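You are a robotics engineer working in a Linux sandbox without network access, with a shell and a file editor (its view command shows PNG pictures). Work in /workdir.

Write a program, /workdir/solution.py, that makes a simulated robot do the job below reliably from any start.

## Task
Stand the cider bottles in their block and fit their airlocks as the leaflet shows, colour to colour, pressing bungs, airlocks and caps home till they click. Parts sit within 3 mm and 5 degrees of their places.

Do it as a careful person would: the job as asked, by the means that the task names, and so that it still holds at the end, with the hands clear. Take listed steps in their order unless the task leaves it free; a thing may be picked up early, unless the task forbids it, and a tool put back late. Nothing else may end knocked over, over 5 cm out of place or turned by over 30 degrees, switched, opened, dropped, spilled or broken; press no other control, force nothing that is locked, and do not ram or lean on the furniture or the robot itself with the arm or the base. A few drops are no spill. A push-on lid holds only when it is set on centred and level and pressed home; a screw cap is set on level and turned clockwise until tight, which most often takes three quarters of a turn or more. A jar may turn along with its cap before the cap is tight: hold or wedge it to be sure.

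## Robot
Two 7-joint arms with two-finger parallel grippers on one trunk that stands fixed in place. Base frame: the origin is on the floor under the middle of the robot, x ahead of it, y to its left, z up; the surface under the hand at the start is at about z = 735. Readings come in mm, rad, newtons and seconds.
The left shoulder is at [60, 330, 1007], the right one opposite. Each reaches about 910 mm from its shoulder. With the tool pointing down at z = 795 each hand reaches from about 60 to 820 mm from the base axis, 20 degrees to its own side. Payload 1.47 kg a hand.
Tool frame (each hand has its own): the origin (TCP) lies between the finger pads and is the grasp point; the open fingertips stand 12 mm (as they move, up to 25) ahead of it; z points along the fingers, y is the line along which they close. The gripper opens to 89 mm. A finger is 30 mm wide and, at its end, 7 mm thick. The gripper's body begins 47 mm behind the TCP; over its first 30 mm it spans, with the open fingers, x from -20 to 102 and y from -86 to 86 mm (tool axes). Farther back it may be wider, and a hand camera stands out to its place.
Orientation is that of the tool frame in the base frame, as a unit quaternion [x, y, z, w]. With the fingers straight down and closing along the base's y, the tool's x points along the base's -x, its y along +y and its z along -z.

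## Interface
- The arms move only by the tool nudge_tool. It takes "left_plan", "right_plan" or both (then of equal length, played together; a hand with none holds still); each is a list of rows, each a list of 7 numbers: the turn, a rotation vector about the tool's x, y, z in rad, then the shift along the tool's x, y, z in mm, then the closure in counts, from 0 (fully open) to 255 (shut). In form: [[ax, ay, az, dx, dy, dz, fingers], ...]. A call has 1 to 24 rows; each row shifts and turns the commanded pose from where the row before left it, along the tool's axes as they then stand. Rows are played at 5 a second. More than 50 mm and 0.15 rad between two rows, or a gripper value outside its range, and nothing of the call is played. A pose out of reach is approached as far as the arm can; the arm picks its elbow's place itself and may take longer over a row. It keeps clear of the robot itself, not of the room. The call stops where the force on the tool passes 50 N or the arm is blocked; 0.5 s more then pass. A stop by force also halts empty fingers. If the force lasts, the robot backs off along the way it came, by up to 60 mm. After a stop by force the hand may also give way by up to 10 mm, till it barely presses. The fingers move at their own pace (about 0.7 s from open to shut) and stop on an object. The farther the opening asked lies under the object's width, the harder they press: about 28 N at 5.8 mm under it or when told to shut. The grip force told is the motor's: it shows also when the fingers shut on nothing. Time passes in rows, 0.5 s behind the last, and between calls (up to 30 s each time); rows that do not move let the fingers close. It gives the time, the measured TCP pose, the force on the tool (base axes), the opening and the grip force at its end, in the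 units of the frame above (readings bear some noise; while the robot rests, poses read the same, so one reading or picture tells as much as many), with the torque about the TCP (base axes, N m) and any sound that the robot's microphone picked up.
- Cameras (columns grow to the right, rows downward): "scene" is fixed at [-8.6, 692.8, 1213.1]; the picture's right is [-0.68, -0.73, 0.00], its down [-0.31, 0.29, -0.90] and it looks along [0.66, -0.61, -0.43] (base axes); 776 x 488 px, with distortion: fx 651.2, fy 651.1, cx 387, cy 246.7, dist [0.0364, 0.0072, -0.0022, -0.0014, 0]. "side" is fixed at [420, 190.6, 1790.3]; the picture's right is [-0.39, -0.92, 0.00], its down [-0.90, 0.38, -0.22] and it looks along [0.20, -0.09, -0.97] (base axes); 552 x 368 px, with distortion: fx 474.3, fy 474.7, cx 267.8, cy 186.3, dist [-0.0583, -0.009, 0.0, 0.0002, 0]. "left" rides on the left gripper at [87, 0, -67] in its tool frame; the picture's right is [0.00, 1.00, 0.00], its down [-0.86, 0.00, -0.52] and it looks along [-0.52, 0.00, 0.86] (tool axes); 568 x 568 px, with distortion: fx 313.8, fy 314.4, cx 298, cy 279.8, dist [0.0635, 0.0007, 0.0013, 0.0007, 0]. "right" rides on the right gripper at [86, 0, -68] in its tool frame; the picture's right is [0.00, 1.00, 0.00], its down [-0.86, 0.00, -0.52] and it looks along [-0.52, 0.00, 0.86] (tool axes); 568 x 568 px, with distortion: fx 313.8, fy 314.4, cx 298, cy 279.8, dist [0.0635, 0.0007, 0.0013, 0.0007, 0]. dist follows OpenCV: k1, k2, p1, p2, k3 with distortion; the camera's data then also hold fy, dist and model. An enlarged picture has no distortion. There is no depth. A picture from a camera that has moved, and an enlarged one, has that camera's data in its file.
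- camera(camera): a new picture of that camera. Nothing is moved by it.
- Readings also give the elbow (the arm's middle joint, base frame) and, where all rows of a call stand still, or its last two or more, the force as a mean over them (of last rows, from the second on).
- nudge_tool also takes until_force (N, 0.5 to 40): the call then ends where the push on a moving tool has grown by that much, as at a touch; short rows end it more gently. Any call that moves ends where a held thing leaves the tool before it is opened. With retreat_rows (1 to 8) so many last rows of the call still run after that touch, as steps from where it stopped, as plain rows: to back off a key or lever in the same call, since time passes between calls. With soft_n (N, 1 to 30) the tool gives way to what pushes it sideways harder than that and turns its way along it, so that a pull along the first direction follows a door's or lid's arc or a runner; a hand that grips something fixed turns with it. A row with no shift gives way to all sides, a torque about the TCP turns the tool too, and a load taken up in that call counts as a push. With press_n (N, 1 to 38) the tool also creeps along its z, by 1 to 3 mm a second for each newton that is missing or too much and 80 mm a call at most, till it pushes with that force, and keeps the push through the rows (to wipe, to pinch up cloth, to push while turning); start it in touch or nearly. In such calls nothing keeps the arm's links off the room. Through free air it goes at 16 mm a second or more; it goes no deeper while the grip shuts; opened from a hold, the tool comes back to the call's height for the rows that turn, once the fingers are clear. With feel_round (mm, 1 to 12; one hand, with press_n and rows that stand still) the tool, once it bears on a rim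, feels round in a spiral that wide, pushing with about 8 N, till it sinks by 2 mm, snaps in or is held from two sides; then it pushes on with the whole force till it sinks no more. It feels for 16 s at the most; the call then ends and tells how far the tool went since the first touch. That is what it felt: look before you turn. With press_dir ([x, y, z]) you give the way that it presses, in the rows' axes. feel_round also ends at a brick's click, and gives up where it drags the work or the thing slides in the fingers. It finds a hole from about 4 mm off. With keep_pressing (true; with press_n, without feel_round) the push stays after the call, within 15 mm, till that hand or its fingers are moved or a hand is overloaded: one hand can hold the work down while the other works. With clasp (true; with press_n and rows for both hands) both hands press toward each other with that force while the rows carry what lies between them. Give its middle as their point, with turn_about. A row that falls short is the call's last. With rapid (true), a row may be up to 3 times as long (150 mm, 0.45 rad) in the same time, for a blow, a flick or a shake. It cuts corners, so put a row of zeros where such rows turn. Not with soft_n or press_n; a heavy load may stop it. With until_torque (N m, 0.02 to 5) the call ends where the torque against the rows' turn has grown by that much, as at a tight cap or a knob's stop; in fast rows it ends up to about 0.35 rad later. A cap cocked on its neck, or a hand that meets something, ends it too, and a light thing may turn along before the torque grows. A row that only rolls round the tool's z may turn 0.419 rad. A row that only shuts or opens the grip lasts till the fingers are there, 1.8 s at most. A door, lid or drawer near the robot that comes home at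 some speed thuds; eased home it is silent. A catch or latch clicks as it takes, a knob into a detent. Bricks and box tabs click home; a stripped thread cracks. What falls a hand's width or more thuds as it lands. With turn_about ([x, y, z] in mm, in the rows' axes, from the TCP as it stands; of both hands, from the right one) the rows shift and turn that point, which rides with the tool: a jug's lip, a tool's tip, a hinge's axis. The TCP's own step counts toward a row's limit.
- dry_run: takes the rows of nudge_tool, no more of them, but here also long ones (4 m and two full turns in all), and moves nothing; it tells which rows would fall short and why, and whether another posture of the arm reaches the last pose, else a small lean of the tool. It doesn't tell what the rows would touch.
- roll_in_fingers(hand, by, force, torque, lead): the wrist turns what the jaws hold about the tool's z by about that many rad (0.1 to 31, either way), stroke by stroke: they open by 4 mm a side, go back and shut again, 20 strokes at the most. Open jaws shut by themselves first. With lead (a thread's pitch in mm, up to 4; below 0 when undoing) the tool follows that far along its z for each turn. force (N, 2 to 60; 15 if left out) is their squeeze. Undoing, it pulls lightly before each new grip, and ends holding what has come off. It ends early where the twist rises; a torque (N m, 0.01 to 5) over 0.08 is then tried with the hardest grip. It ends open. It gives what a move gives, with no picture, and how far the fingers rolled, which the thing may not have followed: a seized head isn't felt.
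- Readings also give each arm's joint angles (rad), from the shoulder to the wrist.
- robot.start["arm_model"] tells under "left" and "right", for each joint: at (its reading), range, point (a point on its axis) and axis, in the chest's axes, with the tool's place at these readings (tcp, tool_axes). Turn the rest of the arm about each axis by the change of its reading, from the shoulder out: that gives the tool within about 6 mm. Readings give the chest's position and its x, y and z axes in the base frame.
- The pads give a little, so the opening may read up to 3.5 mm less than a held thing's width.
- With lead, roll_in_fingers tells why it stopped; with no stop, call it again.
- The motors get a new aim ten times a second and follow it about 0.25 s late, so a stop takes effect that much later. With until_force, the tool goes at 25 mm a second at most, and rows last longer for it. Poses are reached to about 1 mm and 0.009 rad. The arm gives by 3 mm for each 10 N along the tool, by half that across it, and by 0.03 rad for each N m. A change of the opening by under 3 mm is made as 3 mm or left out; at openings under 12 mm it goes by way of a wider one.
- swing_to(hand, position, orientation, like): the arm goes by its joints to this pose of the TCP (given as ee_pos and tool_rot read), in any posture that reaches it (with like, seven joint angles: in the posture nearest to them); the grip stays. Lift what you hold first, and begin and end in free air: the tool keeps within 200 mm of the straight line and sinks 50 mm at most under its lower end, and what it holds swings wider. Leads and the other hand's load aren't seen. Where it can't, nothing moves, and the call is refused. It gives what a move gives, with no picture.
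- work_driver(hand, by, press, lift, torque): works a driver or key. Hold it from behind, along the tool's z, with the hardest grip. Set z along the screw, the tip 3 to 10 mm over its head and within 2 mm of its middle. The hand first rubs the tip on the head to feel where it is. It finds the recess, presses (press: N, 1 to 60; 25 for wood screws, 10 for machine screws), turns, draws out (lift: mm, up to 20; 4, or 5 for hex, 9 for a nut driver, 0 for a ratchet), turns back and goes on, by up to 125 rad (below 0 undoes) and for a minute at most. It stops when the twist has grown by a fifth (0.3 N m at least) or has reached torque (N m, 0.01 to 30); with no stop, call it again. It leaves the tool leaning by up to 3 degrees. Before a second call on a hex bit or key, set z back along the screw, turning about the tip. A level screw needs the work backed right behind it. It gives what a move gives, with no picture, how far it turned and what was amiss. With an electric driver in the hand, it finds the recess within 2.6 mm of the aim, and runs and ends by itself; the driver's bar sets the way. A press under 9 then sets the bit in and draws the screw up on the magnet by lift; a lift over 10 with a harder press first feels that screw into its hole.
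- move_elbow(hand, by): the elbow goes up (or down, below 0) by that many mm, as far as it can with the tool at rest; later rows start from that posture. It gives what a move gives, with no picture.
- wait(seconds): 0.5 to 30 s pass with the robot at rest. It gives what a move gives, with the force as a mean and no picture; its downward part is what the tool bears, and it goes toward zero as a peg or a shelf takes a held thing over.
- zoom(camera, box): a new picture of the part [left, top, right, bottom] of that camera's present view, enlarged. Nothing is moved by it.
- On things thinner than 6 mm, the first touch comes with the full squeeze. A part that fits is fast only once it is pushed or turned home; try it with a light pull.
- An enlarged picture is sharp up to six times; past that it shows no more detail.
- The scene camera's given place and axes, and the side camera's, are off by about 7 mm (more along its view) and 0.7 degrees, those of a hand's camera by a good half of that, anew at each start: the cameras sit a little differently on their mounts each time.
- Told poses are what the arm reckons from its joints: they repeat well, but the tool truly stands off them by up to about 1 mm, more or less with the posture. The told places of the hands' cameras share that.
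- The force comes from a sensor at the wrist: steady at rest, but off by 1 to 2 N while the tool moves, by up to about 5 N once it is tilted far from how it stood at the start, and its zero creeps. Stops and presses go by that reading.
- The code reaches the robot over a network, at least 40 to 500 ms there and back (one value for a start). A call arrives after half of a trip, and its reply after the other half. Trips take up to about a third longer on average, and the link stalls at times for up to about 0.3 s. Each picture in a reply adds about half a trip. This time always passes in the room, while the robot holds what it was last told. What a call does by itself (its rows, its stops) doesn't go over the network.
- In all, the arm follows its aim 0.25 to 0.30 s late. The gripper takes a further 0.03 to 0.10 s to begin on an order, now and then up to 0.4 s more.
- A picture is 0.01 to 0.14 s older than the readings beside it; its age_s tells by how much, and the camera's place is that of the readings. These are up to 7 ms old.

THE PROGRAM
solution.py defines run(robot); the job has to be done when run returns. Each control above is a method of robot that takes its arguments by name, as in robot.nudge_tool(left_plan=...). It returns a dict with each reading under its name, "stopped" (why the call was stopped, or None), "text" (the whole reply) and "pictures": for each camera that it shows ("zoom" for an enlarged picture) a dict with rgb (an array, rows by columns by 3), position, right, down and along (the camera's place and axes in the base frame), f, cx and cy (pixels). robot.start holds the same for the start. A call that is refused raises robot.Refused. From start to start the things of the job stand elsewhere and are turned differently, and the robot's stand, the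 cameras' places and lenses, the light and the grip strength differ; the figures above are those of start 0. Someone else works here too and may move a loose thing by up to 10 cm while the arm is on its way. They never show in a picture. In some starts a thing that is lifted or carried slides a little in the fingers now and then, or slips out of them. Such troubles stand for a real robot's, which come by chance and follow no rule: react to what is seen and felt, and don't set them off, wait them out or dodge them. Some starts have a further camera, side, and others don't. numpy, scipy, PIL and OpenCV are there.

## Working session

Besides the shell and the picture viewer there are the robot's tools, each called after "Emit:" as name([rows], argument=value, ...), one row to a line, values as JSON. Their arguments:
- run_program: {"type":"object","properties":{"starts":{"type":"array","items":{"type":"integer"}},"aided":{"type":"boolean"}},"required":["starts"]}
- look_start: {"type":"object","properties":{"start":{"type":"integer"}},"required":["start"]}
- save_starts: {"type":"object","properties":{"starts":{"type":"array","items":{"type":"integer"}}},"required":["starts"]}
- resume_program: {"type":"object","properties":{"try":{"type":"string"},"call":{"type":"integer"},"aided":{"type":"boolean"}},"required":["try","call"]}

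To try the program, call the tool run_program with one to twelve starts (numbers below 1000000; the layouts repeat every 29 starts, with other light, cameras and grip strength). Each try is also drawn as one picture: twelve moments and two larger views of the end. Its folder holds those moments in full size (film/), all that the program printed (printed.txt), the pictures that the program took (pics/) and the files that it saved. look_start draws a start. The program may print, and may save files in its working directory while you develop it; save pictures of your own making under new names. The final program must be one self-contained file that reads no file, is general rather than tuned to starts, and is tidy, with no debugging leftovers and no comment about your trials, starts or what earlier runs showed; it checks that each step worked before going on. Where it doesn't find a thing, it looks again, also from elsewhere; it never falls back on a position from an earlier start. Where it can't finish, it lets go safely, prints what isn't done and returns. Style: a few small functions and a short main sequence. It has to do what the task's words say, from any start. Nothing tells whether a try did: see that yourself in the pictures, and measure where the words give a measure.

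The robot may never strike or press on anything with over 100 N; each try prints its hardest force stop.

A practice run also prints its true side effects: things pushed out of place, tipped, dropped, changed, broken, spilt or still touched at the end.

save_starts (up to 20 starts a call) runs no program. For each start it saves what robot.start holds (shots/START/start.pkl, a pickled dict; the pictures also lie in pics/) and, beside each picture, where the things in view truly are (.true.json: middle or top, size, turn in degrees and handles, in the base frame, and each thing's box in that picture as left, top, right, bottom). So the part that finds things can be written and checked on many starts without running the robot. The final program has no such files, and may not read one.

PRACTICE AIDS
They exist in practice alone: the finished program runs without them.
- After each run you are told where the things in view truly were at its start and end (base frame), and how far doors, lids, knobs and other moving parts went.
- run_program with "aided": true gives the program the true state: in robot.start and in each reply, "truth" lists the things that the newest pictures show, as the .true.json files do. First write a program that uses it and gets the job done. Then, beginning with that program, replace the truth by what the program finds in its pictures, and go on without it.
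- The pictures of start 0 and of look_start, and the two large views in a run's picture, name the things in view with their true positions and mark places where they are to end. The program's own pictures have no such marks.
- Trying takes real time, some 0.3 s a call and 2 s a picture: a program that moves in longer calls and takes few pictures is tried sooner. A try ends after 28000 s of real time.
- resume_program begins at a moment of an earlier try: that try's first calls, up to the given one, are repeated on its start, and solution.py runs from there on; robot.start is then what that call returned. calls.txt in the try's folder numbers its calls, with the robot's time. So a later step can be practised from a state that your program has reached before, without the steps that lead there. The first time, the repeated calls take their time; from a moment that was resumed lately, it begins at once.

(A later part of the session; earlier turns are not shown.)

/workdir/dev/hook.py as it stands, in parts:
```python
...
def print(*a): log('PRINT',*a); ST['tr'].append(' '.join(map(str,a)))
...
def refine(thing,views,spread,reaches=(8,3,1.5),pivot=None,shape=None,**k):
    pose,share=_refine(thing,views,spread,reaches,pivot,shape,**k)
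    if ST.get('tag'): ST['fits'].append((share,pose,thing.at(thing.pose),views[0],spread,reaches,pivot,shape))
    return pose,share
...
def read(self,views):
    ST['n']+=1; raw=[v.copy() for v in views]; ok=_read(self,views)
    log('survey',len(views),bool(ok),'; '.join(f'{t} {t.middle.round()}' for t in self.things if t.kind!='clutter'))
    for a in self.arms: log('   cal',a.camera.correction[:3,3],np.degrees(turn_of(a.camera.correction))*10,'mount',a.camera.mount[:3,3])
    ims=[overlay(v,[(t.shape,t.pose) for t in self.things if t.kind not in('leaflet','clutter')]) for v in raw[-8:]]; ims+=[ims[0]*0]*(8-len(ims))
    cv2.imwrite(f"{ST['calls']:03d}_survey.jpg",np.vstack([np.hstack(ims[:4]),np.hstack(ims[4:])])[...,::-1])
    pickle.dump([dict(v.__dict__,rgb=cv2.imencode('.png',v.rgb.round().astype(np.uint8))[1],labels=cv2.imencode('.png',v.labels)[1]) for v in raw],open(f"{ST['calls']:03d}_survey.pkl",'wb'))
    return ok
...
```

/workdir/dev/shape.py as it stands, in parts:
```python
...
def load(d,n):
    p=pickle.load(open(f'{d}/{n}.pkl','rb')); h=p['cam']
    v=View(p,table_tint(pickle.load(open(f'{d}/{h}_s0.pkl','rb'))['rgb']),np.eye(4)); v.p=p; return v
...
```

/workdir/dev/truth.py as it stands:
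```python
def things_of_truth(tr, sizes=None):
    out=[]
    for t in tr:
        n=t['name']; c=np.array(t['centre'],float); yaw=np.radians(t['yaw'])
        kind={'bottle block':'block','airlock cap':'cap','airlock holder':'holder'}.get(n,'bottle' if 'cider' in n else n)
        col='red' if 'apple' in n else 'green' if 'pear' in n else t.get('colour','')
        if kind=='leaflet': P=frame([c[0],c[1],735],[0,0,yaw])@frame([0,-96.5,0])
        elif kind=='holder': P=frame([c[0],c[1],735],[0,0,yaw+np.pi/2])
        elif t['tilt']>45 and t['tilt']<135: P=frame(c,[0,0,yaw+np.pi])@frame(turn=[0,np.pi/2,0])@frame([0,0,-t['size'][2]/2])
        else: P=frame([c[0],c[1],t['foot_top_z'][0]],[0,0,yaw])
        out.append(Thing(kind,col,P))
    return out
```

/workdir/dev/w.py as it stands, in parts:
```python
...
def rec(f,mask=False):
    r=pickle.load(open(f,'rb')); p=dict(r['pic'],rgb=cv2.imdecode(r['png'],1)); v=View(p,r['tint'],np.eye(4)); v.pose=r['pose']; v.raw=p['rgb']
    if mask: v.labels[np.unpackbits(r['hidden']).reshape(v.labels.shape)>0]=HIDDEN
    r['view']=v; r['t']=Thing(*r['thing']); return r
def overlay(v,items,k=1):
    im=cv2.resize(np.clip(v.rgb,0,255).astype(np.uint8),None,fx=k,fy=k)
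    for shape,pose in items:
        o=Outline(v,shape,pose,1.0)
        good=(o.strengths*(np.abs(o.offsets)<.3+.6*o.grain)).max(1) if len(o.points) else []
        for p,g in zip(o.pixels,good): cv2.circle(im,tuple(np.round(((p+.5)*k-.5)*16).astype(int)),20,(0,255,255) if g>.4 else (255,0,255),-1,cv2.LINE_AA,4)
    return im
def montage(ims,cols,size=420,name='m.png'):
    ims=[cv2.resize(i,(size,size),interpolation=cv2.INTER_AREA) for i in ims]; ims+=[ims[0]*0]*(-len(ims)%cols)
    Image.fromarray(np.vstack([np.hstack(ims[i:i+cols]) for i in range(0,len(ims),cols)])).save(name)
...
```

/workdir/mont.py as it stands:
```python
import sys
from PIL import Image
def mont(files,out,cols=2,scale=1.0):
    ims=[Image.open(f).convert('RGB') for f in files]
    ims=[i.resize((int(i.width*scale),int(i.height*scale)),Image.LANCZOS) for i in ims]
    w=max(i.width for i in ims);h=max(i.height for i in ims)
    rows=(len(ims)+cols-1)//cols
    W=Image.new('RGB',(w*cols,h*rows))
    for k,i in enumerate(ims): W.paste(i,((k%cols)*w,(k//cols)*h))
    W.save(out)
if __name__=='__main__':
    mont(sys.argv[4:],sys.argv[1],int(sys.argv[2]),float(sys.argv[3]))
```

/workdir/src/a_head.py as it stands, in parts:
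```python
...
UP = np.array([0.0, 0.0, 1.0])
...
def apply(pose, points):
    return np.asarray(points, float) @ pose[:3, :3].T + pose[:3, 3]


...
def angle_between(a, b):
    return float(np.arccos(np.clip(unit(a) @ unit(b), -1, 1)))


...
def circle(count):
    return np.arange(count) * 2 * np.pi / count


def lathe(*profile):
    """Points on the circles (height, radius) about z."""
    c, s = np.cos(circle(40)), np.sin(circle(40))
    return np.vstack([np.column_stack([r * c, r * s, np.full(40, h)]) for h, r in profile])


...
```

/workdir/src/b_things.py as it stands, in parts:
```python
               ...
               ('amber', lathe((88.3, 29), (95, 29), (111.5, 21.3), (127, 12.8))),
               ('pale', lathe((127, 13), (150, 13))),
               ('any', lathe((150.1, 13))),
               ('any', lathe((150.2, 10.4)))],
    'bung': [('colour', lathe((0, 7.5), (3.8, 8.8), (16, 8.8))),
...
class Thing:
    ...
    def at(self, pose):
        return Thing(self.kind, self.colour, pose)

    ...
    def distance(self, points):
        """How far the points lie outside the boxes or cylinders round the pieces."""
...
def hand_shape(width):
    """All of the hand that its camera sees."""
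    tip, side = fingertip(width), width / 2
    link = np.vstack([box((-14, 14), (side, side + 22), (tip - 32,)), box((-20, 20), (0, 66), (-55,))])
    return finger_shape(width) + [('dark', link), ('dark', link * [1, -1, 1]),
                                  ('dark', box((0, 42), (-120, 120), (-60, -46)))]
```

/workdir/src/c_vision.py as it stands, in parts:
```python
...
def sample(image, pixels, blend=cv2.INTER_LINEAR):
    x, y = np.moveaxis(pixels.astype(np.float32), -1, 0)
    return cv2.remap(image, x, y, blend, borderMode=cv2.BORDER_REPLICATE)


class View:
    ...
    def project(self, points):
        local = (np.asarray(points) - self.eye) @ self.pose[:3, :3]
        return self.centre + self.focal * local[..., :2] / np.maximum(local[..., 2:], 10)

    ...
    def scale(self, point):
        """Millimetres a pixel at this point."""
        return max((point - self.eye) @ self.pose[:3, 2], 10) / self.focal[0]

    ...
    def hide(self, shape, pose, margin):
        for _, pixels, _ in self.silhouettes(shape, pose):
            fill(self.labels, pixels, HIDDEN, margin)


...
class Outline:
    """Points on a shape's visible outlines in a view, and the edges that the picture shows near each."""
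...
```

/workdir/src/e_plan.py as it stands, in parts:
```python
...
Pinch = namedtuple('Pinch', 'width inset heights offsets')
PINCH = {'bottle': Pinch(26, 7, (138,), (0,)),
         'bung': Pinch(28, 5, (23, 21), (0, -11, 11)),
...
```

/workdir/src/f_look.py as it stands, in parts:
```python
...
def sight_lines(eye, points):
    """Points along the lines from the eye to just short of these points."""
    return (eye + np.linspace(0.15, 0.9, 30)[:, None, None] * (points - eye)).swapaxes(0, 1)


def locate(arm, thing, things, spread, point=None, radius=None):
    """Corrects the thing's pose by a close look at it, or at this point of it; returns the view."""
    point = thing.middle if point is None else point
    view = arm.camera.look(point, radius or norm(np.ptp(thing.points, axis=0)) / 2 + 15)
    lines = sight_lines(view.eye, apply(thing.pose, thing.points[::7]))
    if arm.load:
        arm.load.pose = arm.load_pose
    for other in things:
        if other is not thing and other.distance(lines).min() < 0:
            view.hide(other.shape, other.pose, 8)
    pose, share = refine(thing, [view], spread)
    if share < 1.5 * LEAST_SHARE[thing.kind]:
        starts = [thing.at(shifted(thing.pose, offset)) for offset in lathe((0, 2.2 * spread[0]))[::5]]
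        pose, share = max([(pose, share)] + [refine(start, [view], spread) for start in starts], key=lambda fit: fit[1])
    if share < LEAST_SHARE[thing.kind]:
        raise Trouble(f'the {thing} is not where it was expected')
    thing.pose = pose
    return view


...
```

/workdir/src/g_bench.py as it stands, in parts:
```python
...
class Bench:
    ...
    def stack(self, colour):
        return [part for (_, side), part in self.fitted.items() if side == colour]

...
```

```bash
cd /workdir; cut -c1-330 runs/014_start0/log.txt | head -70; ls runs/014_start0 | grep jpg | tr '\n' ' '
```

```text
[31] survey 8 True block [672.  92. 758.]; leaflet [874. 204. 868.]; red bottle [537. 118. 810.]; green bottle [812. -87. 810.]; holder [ 694. -208.  748.]; holder [693. 390. 748.]; red airlock [599. 303. 752.]; green airlock [ 580. -120.  752.]; red cap [792.  47. 742.]; green cap [449. -61. 742.]; red bung [685. 262. 750.]; gr
[31]    cal [-1.4  3.7 -5.7] [-3.9 -0.2  1.3] mount [ 86.1  -0.1 -68. ]
[31]    cal [ 1.6  0.1 -1.5] [-5.2 -6.5  0.5] mount [ 87.   -0.4 -67.2]
[31] == pick red cap [791.9  46.6 741.5] left cost 2.6 phi -30 relay
[37]    loc red cap d [ 0.3 -0.1  0. ] r [0. 0. 0.] sh0.66 n1 w52.1 err[0.2 1.6 0.6] tilt0/0
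[37]    bore red cap sh0.01
[40]    loc red cap d [ 0.9 -0.3 -0.7] r [0. 0. 0.] sh0.73 n1 w52.1 err[ 1.1  1.2 -0.1] tilt0/0
[43]    grip red cap d [-0.6 -0.   0.1] r [-0.1 -0.9 -0. ] sh0.75 n1 w42.7 err[ 0.5  1.1 -1.5] tilt1/0
[49]    grip red cap d [ 0.6 -0.8  0.7] r [ 0.  -2.   0.2] sh0.78 n1 w42.7 err[ 0.1  1.7 -1.1] tilt2/1
[51]     l {'until_force': 4} F [-0.1  0.1 -0.2] w 42.7 z 764.2  stopped in row 6 (left hand): the force on the tool changed by as much as was asked; the c
[51]    let_go red cap at [421.   39.7 733.8] tilt 0.2
[53] == pick red bottle [537.4 117.6 810.1] left cost 0.4 phi -0 
[61]    loc red bottle d [-1.1  0.2 -1.2] r [0. 0. 0.] sh0.47 n1 w36.7 err[-1.8  0.9 -1.1] tilt0/0
[64]    loc red bottle d [ 0.2 -0.  -0.3] r [0. 0. 0.] sh0.45 n1 w36.7 err[-1.6  0.9 -1.4] tilt0/0
[67]    grip red bottle d [ 0.7  0.1 -0.4] r [ 0.1 -0.5 -0. ] sh0.45 n1 w27.1 err[-1.5  0.1 -0.9] tilt1/0
[73]    loc block d [ 0.6 -0.3 -1.2] r [0. 0. 0.] sh0.71 n1 w27.1 err[ 0.2  0.7 -1. ] tilt0/0
[76]    grip red bottle d [-0.9 -0.2 -1.2] r [-0.1 -0.5 -0. ] sh0.50 n1 w27.1 err[1.8 1.4 0.6] tilt1/0
[78]     l {'until_force': 4} F [ 1.   0.1 -2.2] w 27.1 z 901.5  stopped in row 17 (left hand): the force on the tool changed by as much as was asked; the 
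[78]    inserted red bottle rel seat [ 1.9 -0.3  1.9] w 27.1 t 234
[79]     l {'press_n': 8} F [1.  0.2 3. ] w 27.1 z 901.4  
[79]    let_go red bottle at [685.  146.5 747.6] tilt 0.2
[82]    loc red bottle d [ 0.3 -0.3 -0.5] r [0. 0. 0.] sh0.31 n9 w36.7 err[-0.3  0.7 -1.5] tilt0/0
[82] == pick green bottle [812.1 -86.9 810.1] right cost 1.0 phi -30 
[88]    loc green bottle d [-1.8 -0.5 -0.5] r [0. 0. 0.] sh0.37 n1 w36.7 err[-1.7  1.6 -0.4] tilt0/0
[91]    loc green bottle d [ 1.9 -0.9  1.5] r [0. 0. 0.] sh0.26 n9 w36.7 err[0.3 0.7 1.1] tilt0/0
[94]    grip green bottle d [-1.4  0.4  3.7] r [-0.2  0.3 -0.1] sh0.34 n1 w27.1 err[ 0.3 -0.4 -2.9] tilt0/0
[98]    loc block d [-1.3 -1.  -0.2] r [ 0.  0. -0.] sh0.66 n1 w27.1 err[-1.  -0.3 -1.2] tilt0/0
[101]    grip green bottle d [ 0.  -0.2  0.8] r [0.1 0.3 0. ] sh0.34 n1 w27.1 err[ 1.4  0.6 -3.5] tilt0/0
[103]     r {'until_force': 4} F [ 0.   0.1 -2.7] w 27.1 z 899.9  stopped in row 17 (right hand): the force on the tool changed by as much as was asked; the
[103]    inserted green bottle rel seat [ 0.7  0.5 -2.4] w 27.1 t 325
[104]     r {'press_n': 8} F [-0.9 -0.4  3.6] w 27.1 z 899.9  
[104]    let_go green bottle at [672.1  34.8 743.2] tilt 0.2
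[107]    loc green bottle d [-0.1  0.5  0.2] r [0. 0. 0.] sh0.35 n1 w36.7 err[ 0.2  0.9 -1.1] tilt0/0
[107] == pick red bung [684.5 261.6 750.1] left cost 0.6 phi -0 
[113]    loc red bung d [-1.4 -0.6 -1.9] r [0. 0. 0.] sh0.82 n1 w36.7 err[-2.9  0.  -1.8] tilt0/0
[116]    loc red bung d [1.  0.8 0.3] r [0. 0. 0.] sh0.83 n1 w36.7 err[-1.9  0.9 -1.5] tilt0/0
[119]    grip red bung d [-0.8  0.2  0.9] r [ 0.1 -0.2 -0. ] sh0.76 n1 w21.6 err[-0.6  1.5 -2.4] tilt0/0
[126]    loc red bottle d [ 9.1 -0.1  0. ] r [0. 0. 0.] sh0.01 n9 w21.1 err[ 8.8  0.6 -1.5] tilt0/0
[126] PRINT Trouble: the red bottle is not where it was expected.
[133]    grip red bung d [ 0.4  1.  -0.4] r [-0.1 -0.1  0. ] sh0.78 n1 w20.9 err[ 0.1 -0.5 -1.8] tilt0/0
[135]     l {'until_force': 4} F [-0.1 -0.4  0.2] w 20.9 z 775.8  stopped in row 6 (left hand): the force on the tool changed by as much as was asked; the c
[135]    let_go red bung at [ 400.2 -159.8  733.1] tilt 0.1
[159] survey 8 True block [671.  92. 758.]; red bottle [684. 148. 822.]; green bottle [672.  36. 822.]; leaflet [872. 206. 868.]; holder [ 694. -208.  748.]; holder [693. 390. 748.]; red airlock [599. 303. 752.]; green airlock [ 580. -120.  752.]; red cap [420.  40. 742.]; green cap [448. -61. 742.]; red bung [ 400. -159.  750.]
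[159]    cal [-1.4  3.7 -5.7] [-3.9 -0.2  1.3] mount [ 86.1  -0.1 -68. ]
[159]    cal [ 1.6  0.1 -1.5] [-5.2 -6.5  0.5] mount [ 87.   -0.4 -67.2]
[159] == pick red bung [ 400.1 -159.2  750.1] left cost 1.0 phi -30 
[166]    loc red bung d [ 0.4  0.4 -0.6] r [0. 0. 0.] sh0.85 n1 w37.9 err[-0.4  1.3 -0.5] tilt0/0
[169]    loc red bung d [1.1 0.6 0.1] r [0. 0. 0.] sh0.79 n1 w37.9 err[ 0.6  1.8 -0.4] tilt0/0
[172]    grip red bung d [-0.3 -0.5  0.1] r [-0.4 -0.7  0.3] sh0.73 n1 w21.1 err[1.  2.2 0. ] tilt1/0
[176]    loc red bottle d [0. 0. 0.] r [ 0.  0. -0.] sh0.00 n9 w21.1 err[ 0.1  2.2 -0.1] tilt0/0
[176] PRINT Trouble: the red bottle is not where it was expected.
[182]    grip red bung d [ 0.2  0.  -0.1] r [-0.3 -0.1  0.4] sh0.73 n1 w21.1 err[0.7 1.7 0.3] tilt0/0
[184]     l {'until_force': 4} F [ 0.2  0.2 -0.2] w 21.1 z 775.0  stopped in row 6 (left hand): the force on the tool changed by as much as was asked; the c
[184]    let_go red bung at [ 398.8 -159.7  735.2] tilt 0.2
[208] survey 8 True block [672.  92. 758.]; red bottle [684. 148. 822.]; green bottle [672.  36. 822.]; leaflet [872. 206. 868.]; holder [ 694. -208.  748.]; holder [693. 390. 748.]; red airlock [599. 303. 752.]; green airlock [ 580. -120.  752.]; red cap [420.  39. 742.]; green cap [449. -61. 742.]; red bung [ 397. -161.  750.]
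[208]    cal [-1.4  3.7 -5.7] [-3.9 -0.2  1.3] mount [ 86.1  -0.1 -68. ]
[208]    cal [ 1.6  0.1 -1.5] [-5.2 -6.5  0.5] mount [ 87.   -0.4 -67.2]
[208] == pick red bung [ 397.4 -160.7  750.1] left cost 1.0 phi -30 
[215]    loc red bung d [ 1.   0.8 -0.3] r [0. 0. 0.] sh0.86 n1 w37.9 err[ 0.5  1.1 -0.2] tilt0/0
[218]    loc red bung d [0.1 0.3 0. ] r [0. 0. 0.] sh0.78 n1 w37.9 err[ 0.6  1.4 -0.2] tilt0/0
[221]    grip red bung d [ 1.3 -0.9 -0.7] r [-0.1 -0.8 -0.1] sh0.73 n1 w20.4 err[0.9 2.3 0.4] tilt1/1
[226]    loc red bottle d [0. 0. 0.] r [0. 0. 0.] sh0.00 n9 w20.4 err[ 0.4  1.8 -0.1] tilt0/0
[226] PRINT Trouble: the red bottle is not where it was expected.
[232]    grip red bung d [-1.2  0.2 -1.3] r [0.1 1.4 0.1] sh0.75 n1 w20.4 err[1.5 2.  1.2] tilt1/3
[234]     l {'until_force': 4} F [ 0.3  0.1 -0.1] w 20.4 z 775.4  stopped in row 5 (left hand): the force on the tool changed by as much as was asked; the c
[234]    let_go red bung at [ 399.8 -159.8  736.3] tilt 0.2
[258] survey 8 True block [672.  92. 758.]; red bottle [685. 148. 822.]; green bottle [672.  36. 822.]; leaflet [870. 210. 868.]; holder [ 694. -208.  748.]; holder [693. 390. 748.]; red airlock [600. 303. 752.]; green airlock [ 580. -120.  752.]; red cap [421.  40. 742.]; green cap [449. -61. 742.]; red bung [ 399. -160.  750.]
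[258]    cal [-1.4  3.7 -5.7] [-3.9 -0.2  1.3] mount [ 86.1  -0.1 -68. ]
[258]    cal [ 1.6  0.1 -1.5] [-5.2 -6.5  0.5] mount [ 87.   -0.4 -67.2]
[258] == pick red bung [ 398.7 -160.4  750.1] left cost 1.0 phi -30 
031_survey.jpg 037_loc_cap.jpg 040_loc_cap.jpg 043_grip_cap.jpg 049_grip_cap.jpg 061_loc_bottle.jpg 064_loc_bottle.jpg 067_grip_bottle.jpg 073_loc_block.jpg 076_grip_bottle.jpg 082_loc_bottle.jpg 088_loc_bottle.jpg 091_loc_bottle.jpg 094_grip_bottle.jpg 098_loc_block.jpg 101_grip_bottle.jpg 107_loc_bottle.jpg 113_loc_bung.jpg 116_loc_bung.jpg 119_grip_bung.jpg 126_loc_bottle.jpg 133_grip_bung.jpg 159_survey.jpg 166_loc_bung.jpg 169_loc_bung.jpg 172_grip_bung.jpg 176_loc_bottle.jpg 182_grip_bung.jpg 208_survey.jpg 215_loc_bung.jpg 218_loc_bung.jpg 221_grip_bung.jpg 226_loc_bottle.jpg 232_grip_bung.jpg 258_survey.jpg 265_loc_bung.jpg 268_loc_bung.jpg 271_grip_bung.jpg 293_survey.jpg 315_survey.jpg 
```

```bash
cd /workdir; cut -c1-230 runs/014_start5/log.txt | head -60
```

```text
[32] survey 8 True block [527.  54. 758.]; leaflet [842. -40. 868.]; red bottle [710. 179. 810.]; green bottle [ 754. -189.  810.]; holder [ 644. -310.  748.]; holder [643. 292. 748.]; red airlock [763.  19. 752.]; green airlock [
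[32]    cal [ 2.6 -2.6 -0.9] [2.7 0.3 0.9] mount [ 87.    0.2 -67.2]
[32]    cal [-0.4  1.7 -3.1] [-1.3  5.2  0.6] mount [ 85.9  -0.2 -67.9]
[32] == pick red bottle [709.6 178.6 810.1] left cost 0.4 phi -0 
[38]    loc red bottle d [ 1.2  0.1 -0.4] r [0. 0. 0.] sh0.45 n1 w36.7 err[ 1.8  1.6 -0.3] tilt0/0
[41]    loc red bottle d [ 0.2 -0.3 -0.2] r [0. 0. 0.] sh0.43 n1 w36.7 err[ 2.   1.4 -0.5] tilt0/0
[44]    grip red bottle d [ 1.1 -0.2 -1.1] r [-0.4 -0.9  0. ] sh0.49 n1 w27.3 err[0.8 0.8 1.2] tilt1/0
[49]    loc block d [ 0.2  0.4 -0.6] r [0.  0.  0.1] sh0.72 n1 w27.3 err[ 0.4  1.6 -0.5] tilt0/0
[52]    grip red bottle d [ 1.8  0.2 -0.4] r [0. 0. 0.] sh0.46 n1 w27.3 err[1.8 0.7 1.1] tilt0/1
[54]     l {'until_force': 4} F [ 0.4 -0.8 -2.1] w 27.3 z 903.4  stopped in row 17 (left hand): the force on the tool changed by as much as was asked; the 
[54]    inserted red bottle rel seat [ 1.4 -0.8  2.1] w 27.3 t 191
[55]     l {'press_n': 8} F [-0.2 -0.9  3.4] w 27.3 z 903.3  
[55]    let_go red bottle at [583.4  36.2 748.3] tilt 0.4
[58]    loc red bottle d [ 1.  -0.3  0.4] r [0. 0. 0.] sh0.31 n1 w36.7 err[ 1.2  1.7 -0.1] tilt0/0
[58] == pick green bottle [ 753.6 -188.7  810.1] right cost 1.1 phi 30 
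[64]    loc green bottle d [ 0.1  0.6 -0.8] r [0. 0. 0.] sh0.51 n1 w36.7 err[ 0.7  1.9 -0.7] tilt0/0
[67]    loc green bottle d [-0.2 -0.6  0.4] r [0. 0. 0.] sh0.56 n1 w36.7 err[ 0.4  1.3 -0.4] tilt0/0
[70]    grip green bottle d [-0.2  0.4  0.6] r [ 0.1 -0.  -0.1] sh0.51 n1 w27.3 err[ 0.3  1.7 -0.7] tilt0/0
[79]    loc block d [-1.4  0.2  0.2] r [0.  0.  0.1] sh0.56 n1 w27.3 err[-1.   1.8 -0.3] tilt0/0
[82]    grip green bottle d [-0.3 -0.8  2.2] r [ 0.4  0.9 -0.1] sh0.54 n1 w27.3 err[ 0.2 -0.5 -2.4] tilt1/0
[84]     r {'until_force': 4} F [ 1.4 -0.6 -2.6] w 27.3 z 899.1  stopped in row 17 (right hand): the force on the tool changed by as much as was asked; the
[84]    inserted green bottle rel seat [ 0.8  0.1 -1.8] w 27.3 t 313
[85]     r {'press_n': 8} F [ 0.7 -1.6  3.8] w 27.3 z 899.1  
[85]    let_go green bottle at [470.6  60.  744.7] tilt 0.0
[88]    loc green bottle d [ 1.1 -0.  -0.8] r [0. 0. 0.] sh0.33 n1 w36.7 err[-0.  -0.2 -1.2] tilt0/0
[88] == pick red bung [448.7 215.4 750.1] right cost 0.4 phi -0 
[92]    loc red bung d [-0.7  0.7  0.1] r [0. 0. 0.] sh0.72 n1 w36.7 err[-0.   1.2  0.2] tilt0/0
[95]    loc red bung d [-0.  -0.3  0.1] r [0. 0. 0.] sh0.72 n1 w36.7 err[-0.   0.9  0.3] tilt0/0
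[98]    grip red bung d [ 0.7 -0.1  0.4] r [-0.3 -0.5 -0.1] sh0.71 n1 w20.7 err[-0.2  1.2  0.4] tilt1/1
[103]    loc red bottle d [0. 0. 0.] r [0. 0. 0.] sh0.00 n9 w20.7 err[ 1.2  1.7 -0.1] tilt0/0
[103] PRINT Trouble: the red bottle is not where it was expected.
[106]    grip red bung d [ 0.3  0.2 -1.6] r [0.1 0.1 0. ] sh0.69 n1 w20.3 err[-0.2  1.1  1.5] tilt0/0
[108]     r {'until_force': 4} F [ 0.2 -0.4  0.5] w 20.3 z 777.6  stopped in row 6 (right hand): the force on the tool changed by as much as was asked; the 
[108]    let_go red bung at [461. 241. 736.] tilt 0.2
[135] survey 8 True block [527.  54. 758.]; red bottle [583.  37. 822.]; green bottle [472.  59. 821.]; leaflet [842. -40. 868.]; holder [ 644. -310.  748.]; holder [643. 291. 748.]; red airlock [763.  19. 752.]; green airlock [ 7
[135]    cal [ 2.6 -2.6 -0.9] [2.7 0.3 0.9] mount [ 87.    0.2 -67.2]
[135]    cal [-0.4  1.7 -3.1] [-1.3  5.2  0.6] mount [ 85.9  -0.2 -67.9]
[135] == pick red bung [461.  239.8 750.1] right cost 0.4 phi -0 
[139]    loc red bung d [-1.5  1.1  0.1] r [0. 0. 0.] sh0.76 n1 w37.8 err[-1.5  1.8  0.2] tilt0/0
[142]    loc red bung d [ 0.2 -0.3 -0.1] r [0. 0. 0.] sh0.78 n1 w37.8 err[-1.4  1.5  0.1] tilt0/0
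[145]    grip red bung d [ 0.8  0.4 -0. ] r [-0.4  0.1 -0. ] sh0.74 n1 w20.7 err[-1.6  2.2  0.5] tilt0/0
[148]    loc red bottle d [0. 0. 0.] r [0. 0. 0.] sh0.00 n9 w20.7 err[2.5 1.  0.4] tilt0/0
[148] PRINT Trouble: the red bottle is not where it was expected.
[151]    grip red bung d [-1.5  0.2 -4. ] r [ 0.2 -0.2 -0. ] sh0.71 n1 w20.7 err[-0.4 -0.5  0.9] tilt0/0
[153]     r {'until_force': 4} F [ 0.4 -0.1  0.2] w 20.7 z 774.4  stopped in row 6 (right hand): the force on the tool changed by as much as was asked; the 
[153]    let_go red bung at [460.2 240.  735.9] tilt 0.1
[179] survey 8 True block [527.  54. 758.]; red bottle [583.  37. 822.]; green bottle [472.  59. 821.]; leaflet [842. -40. 868.]; holder [ 644. -310.  748.]; holder [643. 291. 748.]; red airlock [763.  19. 752.]; green airlock [ 7
[179]    cal [ 2.6 -2.6 -0.9] [2.7 0.3 0.9] mount [ 87.    0.2 -67.2]
[179]    cal [-0.4  1.7 -3.1] [-1.3  5.2  0.6] mount [ 85.9  -0.2 -67.9]
[179] == pick red bung [460.8 240.6 750.1] right cost 0.4 phi -0 
[183]    loc red bung d [-0.9  1.4  0.3] r [0. 0. 0.] sh0.77 n1 w37.8 err[-1.1  2.   0.4] tilt0/0
[186]    loc red bung d [-0.4 -0.2 -0.2] r [0. 0. 0.] sh0.77 n1 w37.8 err[-1.5  1.8  0.1] tilt0/0
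[189]    grip red bung d [-0.5  0.3  0.2] r [-0.  -0.1 -0.4] sh0.71 n1 w21.1 err[-1.2  1.6 -0. ] tilt0/0
[192]    loc red bottle d [0.8 9.1 0. ] r [-0.  0.  0.] sh0.05 n9 w20.3 err[3.  9.9 0.4] tilt0/0
[192] PRINT Trouble: the red bottle is not where it was expected.
[196]    grip red bung d [ 1.5 -0.7 -1.7] r [ 0.2  0.2 -0.1] sh0.72 n1 w20.3 err[-1.2  1.8  1.1] tilt0/0
[198]     r {'until_force': 4} F [-0.2 -0.7  0.6] w 20.3 z 776.8  stopped in row 6 (right hand): the force on the tool changed by as much as was asked; the 
[198]    let_go red bung at [460.6 239.7 735.9] tilt 0.2
[224] survey 8 True block [527.  54. 758.]; red bottle [583.  37. 822.]; green bottle [472.  59. 821.]; leaflet [840. -44. 868.]; holder [ 644. -309.  748.]; holder [643. 292. 748.]; red airlock [763.  19. 752.]; green airlock [ 7
[224]    cal [ 2.6 -2.6 -0.9] [2.7 0.3 0.9] mount [ 87.    0.2 -67.2]
```

```bash
cd /workdir/runs/014_start0; python3 ../../mont.py /workdir/m.png 4 0.55 082_loc_bottle.jpg 088_loc_bottle.jpg 091_loc_bottle.jpg 094_grip_bottle.jpg 126_loc_bottle.jpg 176_loc_bottle.jpg 037_loc_cap.jpg 043_grip_cap.jpg; tail -22 log.txt | cut -c1-260; tail -1 ../014_start5/log.txt
```

```text
[265]    loc red bung d [ 0.5  0.1 -0.2] r [0. 0. 0.] sh0.86 n1 w37.9 err[ 0.2  1.7 -0.1] tilt0/0
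[268]    loc red bung d [ 0.6  1.3 -0.5] r [0. 0. 0.] sh0.79 n1 w37.9 err[ 0.8  3.  -0.6] tilt0/0
[271]    grip red bung d [ 0.3 -0.7 -0.2] r [ 0.1 -0.9 -0. ] sh0.71 n1 w20.4 err[0.4 2.3 0.5] tilt1/0
[273]     l {} F [ 0.   0.3 -0.5] w 0.0 z 977.2 thud stopped (left hand): the held thing left the tool; the commanded pose is now the measured 
[273] PRINT Trouble: the left arm was stopped on its way.
[293] survey 8 True block [672.  92. 758.]; red bottle [685. 148. 822.]; green bottle [672.  36. 822.]; leaflet [874. 206. 868.]; holder [ 694. -208.  748.]; holder [693. 391. 748.]; red airlock [600. 303. 752.]; green airlock [ 580. -120.  752.]; red cap [420
[293]    cal [-1.4  3.7 -5.7] [-3.9 -0.2  1.3] mount [ 86.1  -0.1 -68. ]
[293]    cal [ 1.6  0.1 -1.5] [-5.2 -6.5  0.5] mount [ 87.   -0.4 -67.2]
[293] PRINT Trouble: no hand can get at the red bung.
[315] survey 8 True block [672.  92. 758.]; red bottle [685. 148. 822.]; green bottle [672.  36. 822.]; leaflet [874. 206. 868.]; holder [ 694. -208.  748.]; holder [693. 390. 748.]; red airlock [600. 303. 752.]; green airlock [ 580. -120.  752.]; red cap [420
[315]    cal [-1.4  3.7 -5.7] [-3.9 -0.2  1.3] mount [ 86.1  -0.1 -68. ]
[315]    cal [ 1.6  0.1 -1.5] [-5.2 -6.5  0.5] mount [ 87.   -0.4 -67.2]
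[315] PRINT Trouble: no hand can get at the red bung.
[317] PRINT Not done: the bung of the red side is not fitted.
[317] PRINT Not done: the bung of the green side is not fitted.
[317] PRINT Not done: the airlock of the red side is not fitted.
[317] PRINT Not done: the airlock of the green side is not fitted.
[317] PRINT Not done: the float of the red side is not fitted.
[317] PRINT Not done: the float of the green side is not fitted.
[317] PRINT Not done: the cap of the red side is not fitted.
[317] PRINT Not done: the cap of the green side is not fitted.
[317] cpu 153 wall 1109
[335] cpu 140 wall 1264
```

View /workdir/m.png

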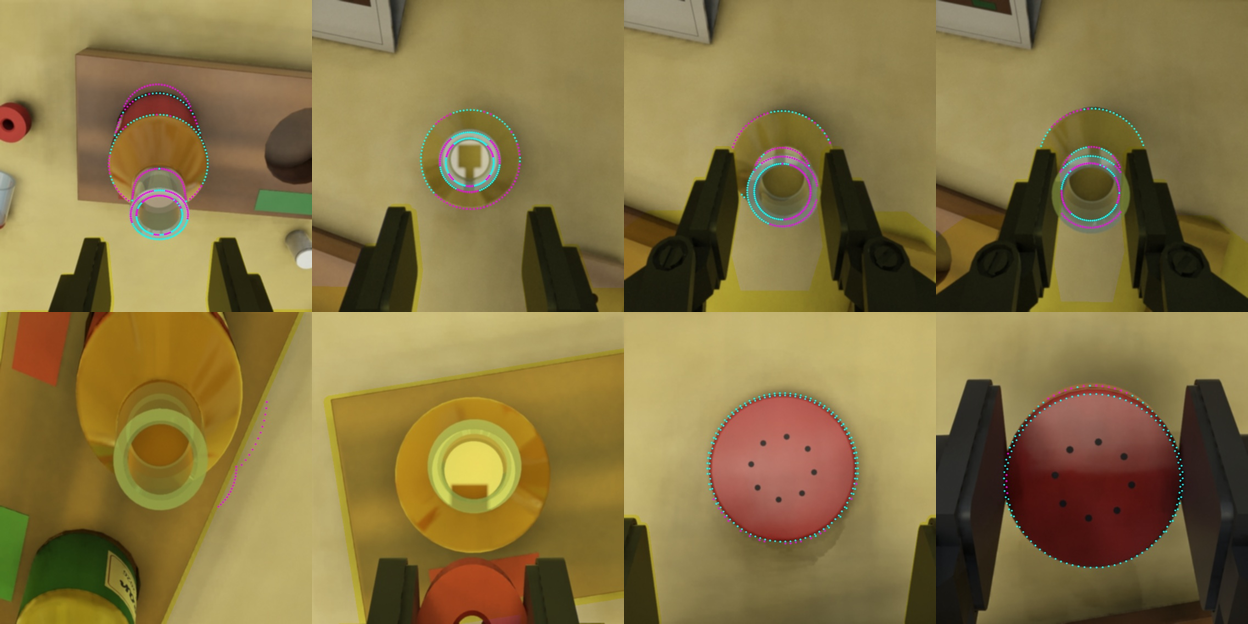

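```bash
cd /workdir; cat > dev/y1.py <<'E'
exec(open('/workdir/dev/w.py').read())
ims=[]
for f in sys.argv[1:]:
    r=rec(glob.glob(f'/workdir/runs/{f}_*.pkl')[0]); v=r['view']; t=r['t'].at(r['result'])
    c=v.project(apply(t.pose,t.height*UP)); h=int(26/v.scale(apply(t.pose,t.height*UP)))
    im=cv2.getRectSubPix(v.raw,(2*h,2*h),tuple(map(float,c))); ims.append(im)
montage(ims,3,420)
E
python3 dev/y1.py 014_start0/126 014_start0/176 014_start0/094 014_start0/082 014_start5/103 014_start5/044; grep "^\[293\] survey" runs/014_start0/log.txt | cut -c300-
```

```text
]; red bung [489. 102. 750.]; green bung [ 550. -241.  750.]; float [562.   2. 753.]; float [484. 390. 753.]
```

View /workdir/m.png

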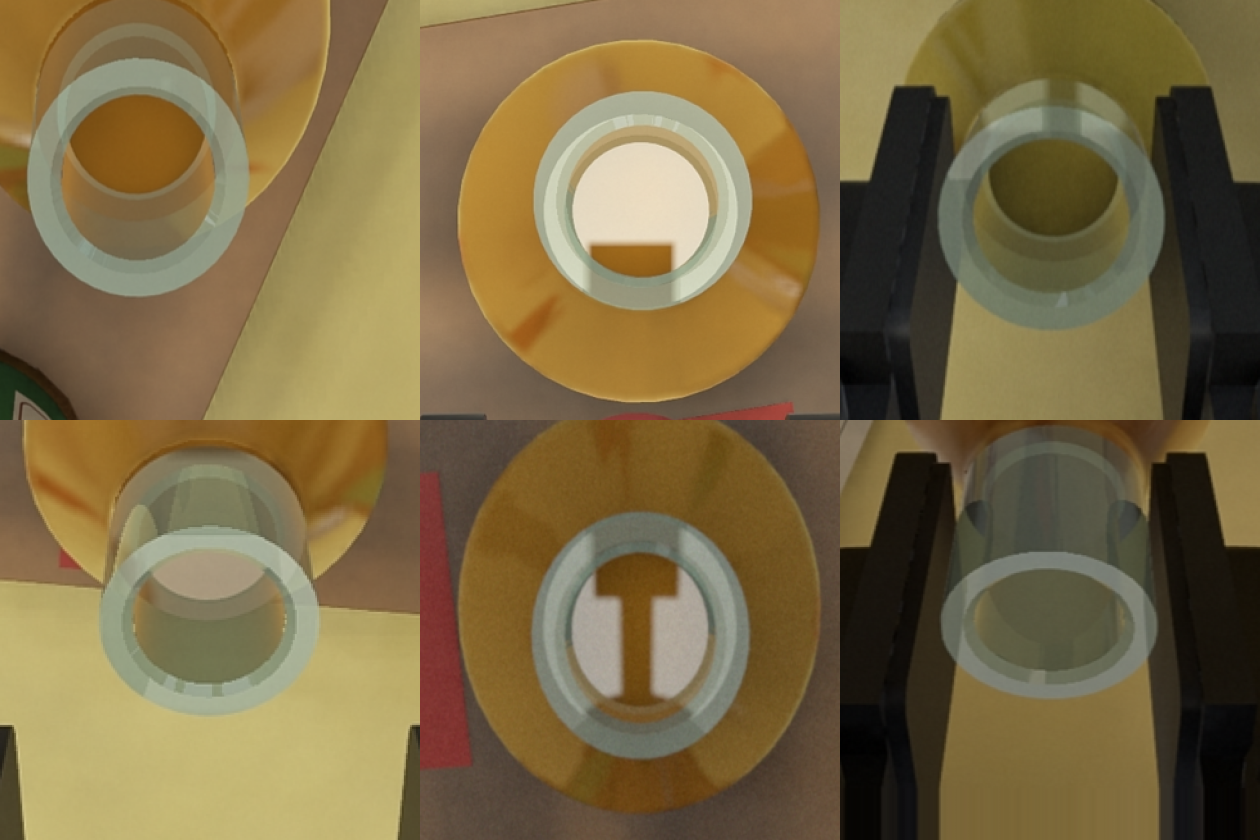

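```bash
cd /workdir; cat > dev/y2.py <<'E'
exec(open('/workdir/dev/w.py').read())
from scipy.optimize import minimize
from scipy.signal import find_peaks
def prof(v,c,z,rs):
    a=circle(120); pts=np.stack([c[0]+rs[None]*np.cos(a)[:,None],c[1]+rs[None]*np.sin(a)[:,None],np.full((120,len(rs)),z)],-1)
    col=sample(v.rgb,v.project(pts)); return norm(np.gradient(col,axis=1),axis=2)
for f in sys.argv[1:]:
    r=rec(glob.glob(f'/workdir/runs/{f}_*.pkl')[0]); v=r['view']; t=r['t']
    c0=apply(t.pose,t.height*UP); z=897.
    rs=np.arange(12.4,14.6,.1)
    best=max(((np.sqrt(prof(v,c0[:2]+d,z,rs)).mean(0).max(),tuple(d)) for d in np.array(list(itertools.product(np.arange(-4,4.1,.25),repeat=2)))))
    c=c0[:2]+best[1]; rs=np.arange(7,16,.05); p=np.sqrt(prof(v,c,z,rs)).mean(0); k,_=find_peaks(p,prominence=.05)
    print(f,'dist',norm(v.eye-c0).round(),np.degrees(angle_between(v.eye-c0,UP)).round(),'d',best[1],[(round(rs[i],2),round(float(p[i]),2)) for i in k])
E
python3 dev/y2.py 014_start0/{126,176,226,082,107} 014_start5/{103,148,192,058,088} 013_start0/{092,116}; grep -h "loc.*bottle" runs/014_start5/log.txt | head -20 | cut -c1-100 | tail -5
```

```text
014_start0/126 dist 186.0 20.0 d (np.float64(-0.5), np.float64(1.0)) [(np.float64(9.15), 1.71), (np.float64(10.55), 1.72), (np.float64(13.4), 3.07), (np.float64(15.45), 0.64)]
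014_start0/176 dist 186.0 3.0 d (np.float64(0.75), np.float64(-1.75)) [(np.float64(7.3), 1.46), (np.float64(8.2), 1.37), (np.float64(9.3), 2.42), (np.float64(10.6), 1.82), (np.float64(13.45), 3.28)]
014_start0/226 dist 185.0 3.0 d (np.float64(0.0), np.float64(-0.75)) [(np.float64(7.45), 1.56), (np.float64(8.45), 1.52), (np.float64(9.3), 2.42), (np.float64(10.65), 1.75), (np.float64(13.45), 3.21)]
014_start0/082 dist 159.0 31.0 d (np.float64(1.75), np.float64(-0.25)) [(np.float64(8.7), 1.24), (np.float64(10.55), 1.62), (np.float64(13.4), 1.85)]
014_start0/107 dist 155.0 2.0 d (np.float64(0.75), np.float64(0.0)) [(np.float64(8.15), 2.03), (np.float64(9.45), 1.73), (np.float64(10.75), 1.28), (np.float64(11.8), 1.53), (np.float64(13.7), 2.14)]
014_start5/103 dist 183.0 3.0 d (np.float64(-1.5), np.float64(-1.0)) [(np.float64(9.3), 2.12), (np.float64(10.65), 1.6), (np.float64(11.45), 0.91), (np.float64(13.55), 2.81), (np.float64(14.85), 0.61)]
014_start5/148 dist 183.0 3.0 d (np.float64(-3.0), np.float64(-0.5)) [(np.float64(7.5), 1.35), (np.float64(8.2), 1.43), (np.float64(9.35), 2.2), (np.float64(10.65), 1.55), (np.float64(11.75), 0.91), (np.float64(13.5), 2.76)]
014_start5/192 dist 184.0 20.0 d (np.float64(-3.5), np.float64(0.5)) [(np.float64(8.3), 0.75), (np.float64(9.35), 1.75), (np.float64(10.6), 1.3), (np.float64(13.5), 2.2), (np.float64(15.1), 0.79)]
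014_start5/058 dist 157.0 33.0 d (np.float64(1.5), np.float64(-0.75)) [(np.float64(8.8), 1.25), (np.float64(10.6), 1.3), (np.float64(13.5), 1.8)]
014_start5/088 dist 168.0 67.0 d (np.float64(-1.0), np.float64(2.0)) [(np.float64(10.5), 0.77), (np.float64(13.35), 1.01)]
013_start0/092 dist 214.0 23.0 d (np.float64(0.0), np.float64(0.75)) [(np.float64(8.9), 1.47), (np.float64(10.55), 1.7), (np.float64(13.35), 2.91)]
013_start0/116 dist 226.0 14.0 d (np.float64(1.5), np.float64(1.0)) [(np.float64(9.35), 1.71), (np.float64(10.55), 1.66), (np.float64(13.4), 2.84)]
[237]    loc red bottle d [0. 0. 0.] r [0. 0. 0.] sh0.00 n9 w20.3 err[2.4 0.7 0.4] tilt0/0
[268] survey 8 True block [527.  54. 758.]; red bottle [583.  37. 822.]; green bottle [472.  59. 821
[281]    loc red bottle d [0. 0. 0.] r [ 0.  0. -0.] sh0.00 n9 w20.7 err[2.4 0.8 0.4] tilt0/0
[312] survey 8 True block [527.  54. 758.]; red bottle [583.  37. 822.]; green bottle [472.  59. 821
[325]    loc red bottle d [0. 0. 0.] r [0. 0. 0.] sh0.00 n9 w20.7 err[2.5 0.7 0.4] tilt0/0
```

```bash
cd /workdir; python3 - <<'E'
import re
s=open('src/b_things.py').read()
s=s.replace("""('pale', lathe((127, 13), (150, 13))),
               ('any', lathe((150.1, 13))),
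               ('any', lathe((150.2, 10.4)))]""","""('glass', lathe((127, 13.5), (150, 13.5))),
               ('rim', lathe((150.1, 13.5))),
               ('rim', lathe((150.2, 10.6)))]""")
open('src/b_things.py','w').write(s)
s=open('src/f_look.py').read()
s=s.replace("""    lines = sight_lines(view.eye, apply(thing.pose, thing.points[::7]))
    if arm.load:
        arm.load.pose = arm.load_pose
    for other in things:
        if other is not thing and other.distance(lines).min() < 0:
            view.hide(other.shape, other.pose, 8)
""","""    if arm.load:
        arm.load.pose = arm.load_pose
    points = apply(thing.pose, thing.points[::7])
    for other in things:
        lines = sight_lines(view.eye, points[other.distance(points) > 2])
        if other is not thing and np.any(other.distance(lines) < 0):
            view.hide(other.shape, other.pose, 8)
""")
open('src/f_look.py','w').write(s)
s=open('src/e_plan.py').read()
s=s.replace("Pinch(26, 7,","Pinch(27, 7,")
open('src/e_plan.py','w').write(s)
E
cat > dev/y3.py <<'E'
exec(open('/workdir/dev/w.py').read())
from collections import defaultdict
kind=sys.argv[1]; R=defaultdict(list); ims=[]
for f in sorted(sum([glob.glob(f'/workdir/runs/{d}/*_{kind}.pkl') for d in sys.argv[2:]],[])):
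    r=rec(f); v=r['view']; t=r['t']
    if 'loc' in f or kind=='bottle': v.hide(hand_shape(r['width']),r['tool'],3)
    if kind=='bung' and 'grip' in f: continue
    pose,sh=refine(t,[v],r['spread'],r['reaches'],r['pivot'])
    tr=min([x for x in r['truth'] if kind in x['name']],key=lambda x:norm(t.middle-x['centre']),default=None)
    print(f[14:],f'{sh:.2f}',t.at(pose).middle-tr['centre'] if tr else '')
    ims.append(overlay(v,[(t.shape,pose)]))
    o=Outline(v,t.shape,pose,1.0)
    for p,of,st in zip(o.points,o.offsets,o.strengths):
        k=np.argmax(st*(np.abs(of)<1.2))
        if st[k]>.3 and abs(of[k])<1.2: R[(round(p[2]/8)*8 if np.abs(t.points[:,2]-p[2]).min()>.02 else round(p[2],1),round(norm(p[:2])))].append(of[k])
for k in sorted(R):
    if len(R[k])>25: print(k,len(R[k]),np.percentile(R[k],[25,50,75]))
montage(ims[:20],5,280)
E
python3 dev/y3.py bottle 014_start0 014_start5
```

```text
014_start0/061_loc_bottle.pkl 0.59 [-1.66  0.95 -1.91]
014_start0/064_loc_bottle.pkl 0.58 [-1.6   0.93 -1.7 ]
014_start0/067_grip_bottle.pkl 0.56 [-1.07  0.4  -1.84]
014_start0/076_grip_bottle.pkl 0.59 [ 0.67  1.28 -1.17]
014_start0/082_loc_bottle.pkl 0.51 [ 0.83  0.75 -0.79]
014_start0/088_loc_bottle.pkl 0.65 [-0.8   1.82 -0.64]
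014_start0/091_loc_bottle.pkl 0.56 [0.48 0.29 1.43]
014_start0/094_grip_bottle.pkl 0.53 [ 0.22 -0.7   1.25]
014_start0/101_grip_bottle.pkl 0.58 [0.98 0.27 1.19]
014_start0/107_loc_bottle.pkl 0.60 [0.98 0.45 1.4 ]
014_start0/126_loc_bottle.pkl 0.63 [-0.51  0.72 -1.13]
014_start0/176_loc_bottle.pkl 0.69 [ 0.5   0.39 -0.04]
014_start0/226_loc_bottle.pkl 0.70 [ 0.23  1.24 -0.01]
014_start5/038_loc_bottle.pkl 0.53 [ 1.98  1.38 -0.82]
014_start5/041_loc_bottle.pkl 0.52 [ 2.11  1.19 -0.77]
014_start5/044_grip_bottle.pkl 0.58 [1.43 1.07 0.16]
014_start5/052_grip_bottle.pkl 0.53 [ 1.17  1.4  -0.32]
014_start5/058_loc_bottle.pkl 0.46 [ 1.57  1.28 -0.01]
014_start5/064_loc_bottle.pkl 0.55 [ 0.76  2.01 -1.  ]
014_start5/067_loc_bottle.pkl 0.53 [ 0.43  1.36 -0.44]
014_start5/070_grip_bottle.pkl 0.50 [-0.07  1.5  -0.4 ]
014_start5/082_grip_bottle.pkl 0.59 [-0.94  0.67 -0.31]
014_start5/088_loc_bottle.pkl 0.44 [-0.07 -0.11 -1.07]
014_start5/103_loc_bottle.pkl 0.64 [-0.52  0.78  0.75]
014_start5/148_loc_bottle.pkl 0.63 [-0.89  0.67  0.81]
014_start5/192_loc_bottle.pkl 0.53 [-1.06  1.85  0.56]
014_start5/237_loc_bottle.pkl 0.64 [-0.42  1.25  0.74]
014_start5/281_loc_bottle.pkl 0.65 [-0.53  0.77  0.81]
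014_start5/325_loc_bottle.pkl 0.64 [-0.71  0.85  0.62]
(np.float64(3.0), 29) 359 [-0.18 -0.05  0.05]
(np.float64(35.0), 29) 378 [-0.02  0.05  0.12]
(40, 29) 37 [-0.07  0.01  0.05]
(48, 29) 42 [-0.06 -0.01  0.04]
(56, 29) 45 [-0.08 -0.    0.05]
(64, 29) 46 [-0.25  0.01  0.06]
(72, 29) 45 [-0.03  0.07  0.13]
(np.float64(88.3), 29) 454 [-0.54 -0.27 -0.07]
(np.float64(95.0), 29) 778 [-0.78 -0.22  0.  ]
(np.float64(127.0), 13) 452 [0.1  0.4  0.81]
(128, 14) 59 [-0.42  0.01  0.4 ]
(136, 14) 91 [-0.36 -0.03  0.15]
(144, 14) 96 [-0.3  -0.01  0.2 ]
(np.float64(150.0), 13) 1398 [0.02 0.06 0.11]
(np.float64(150.1), 13) 2318 [-0.01  0.03  0.11]
(np.float64(150.1), 14) 29 [-0.03 -0.    0.06]
(np.float64(150.2), 11) 2293 [-0.07  0.03  0.14]
```

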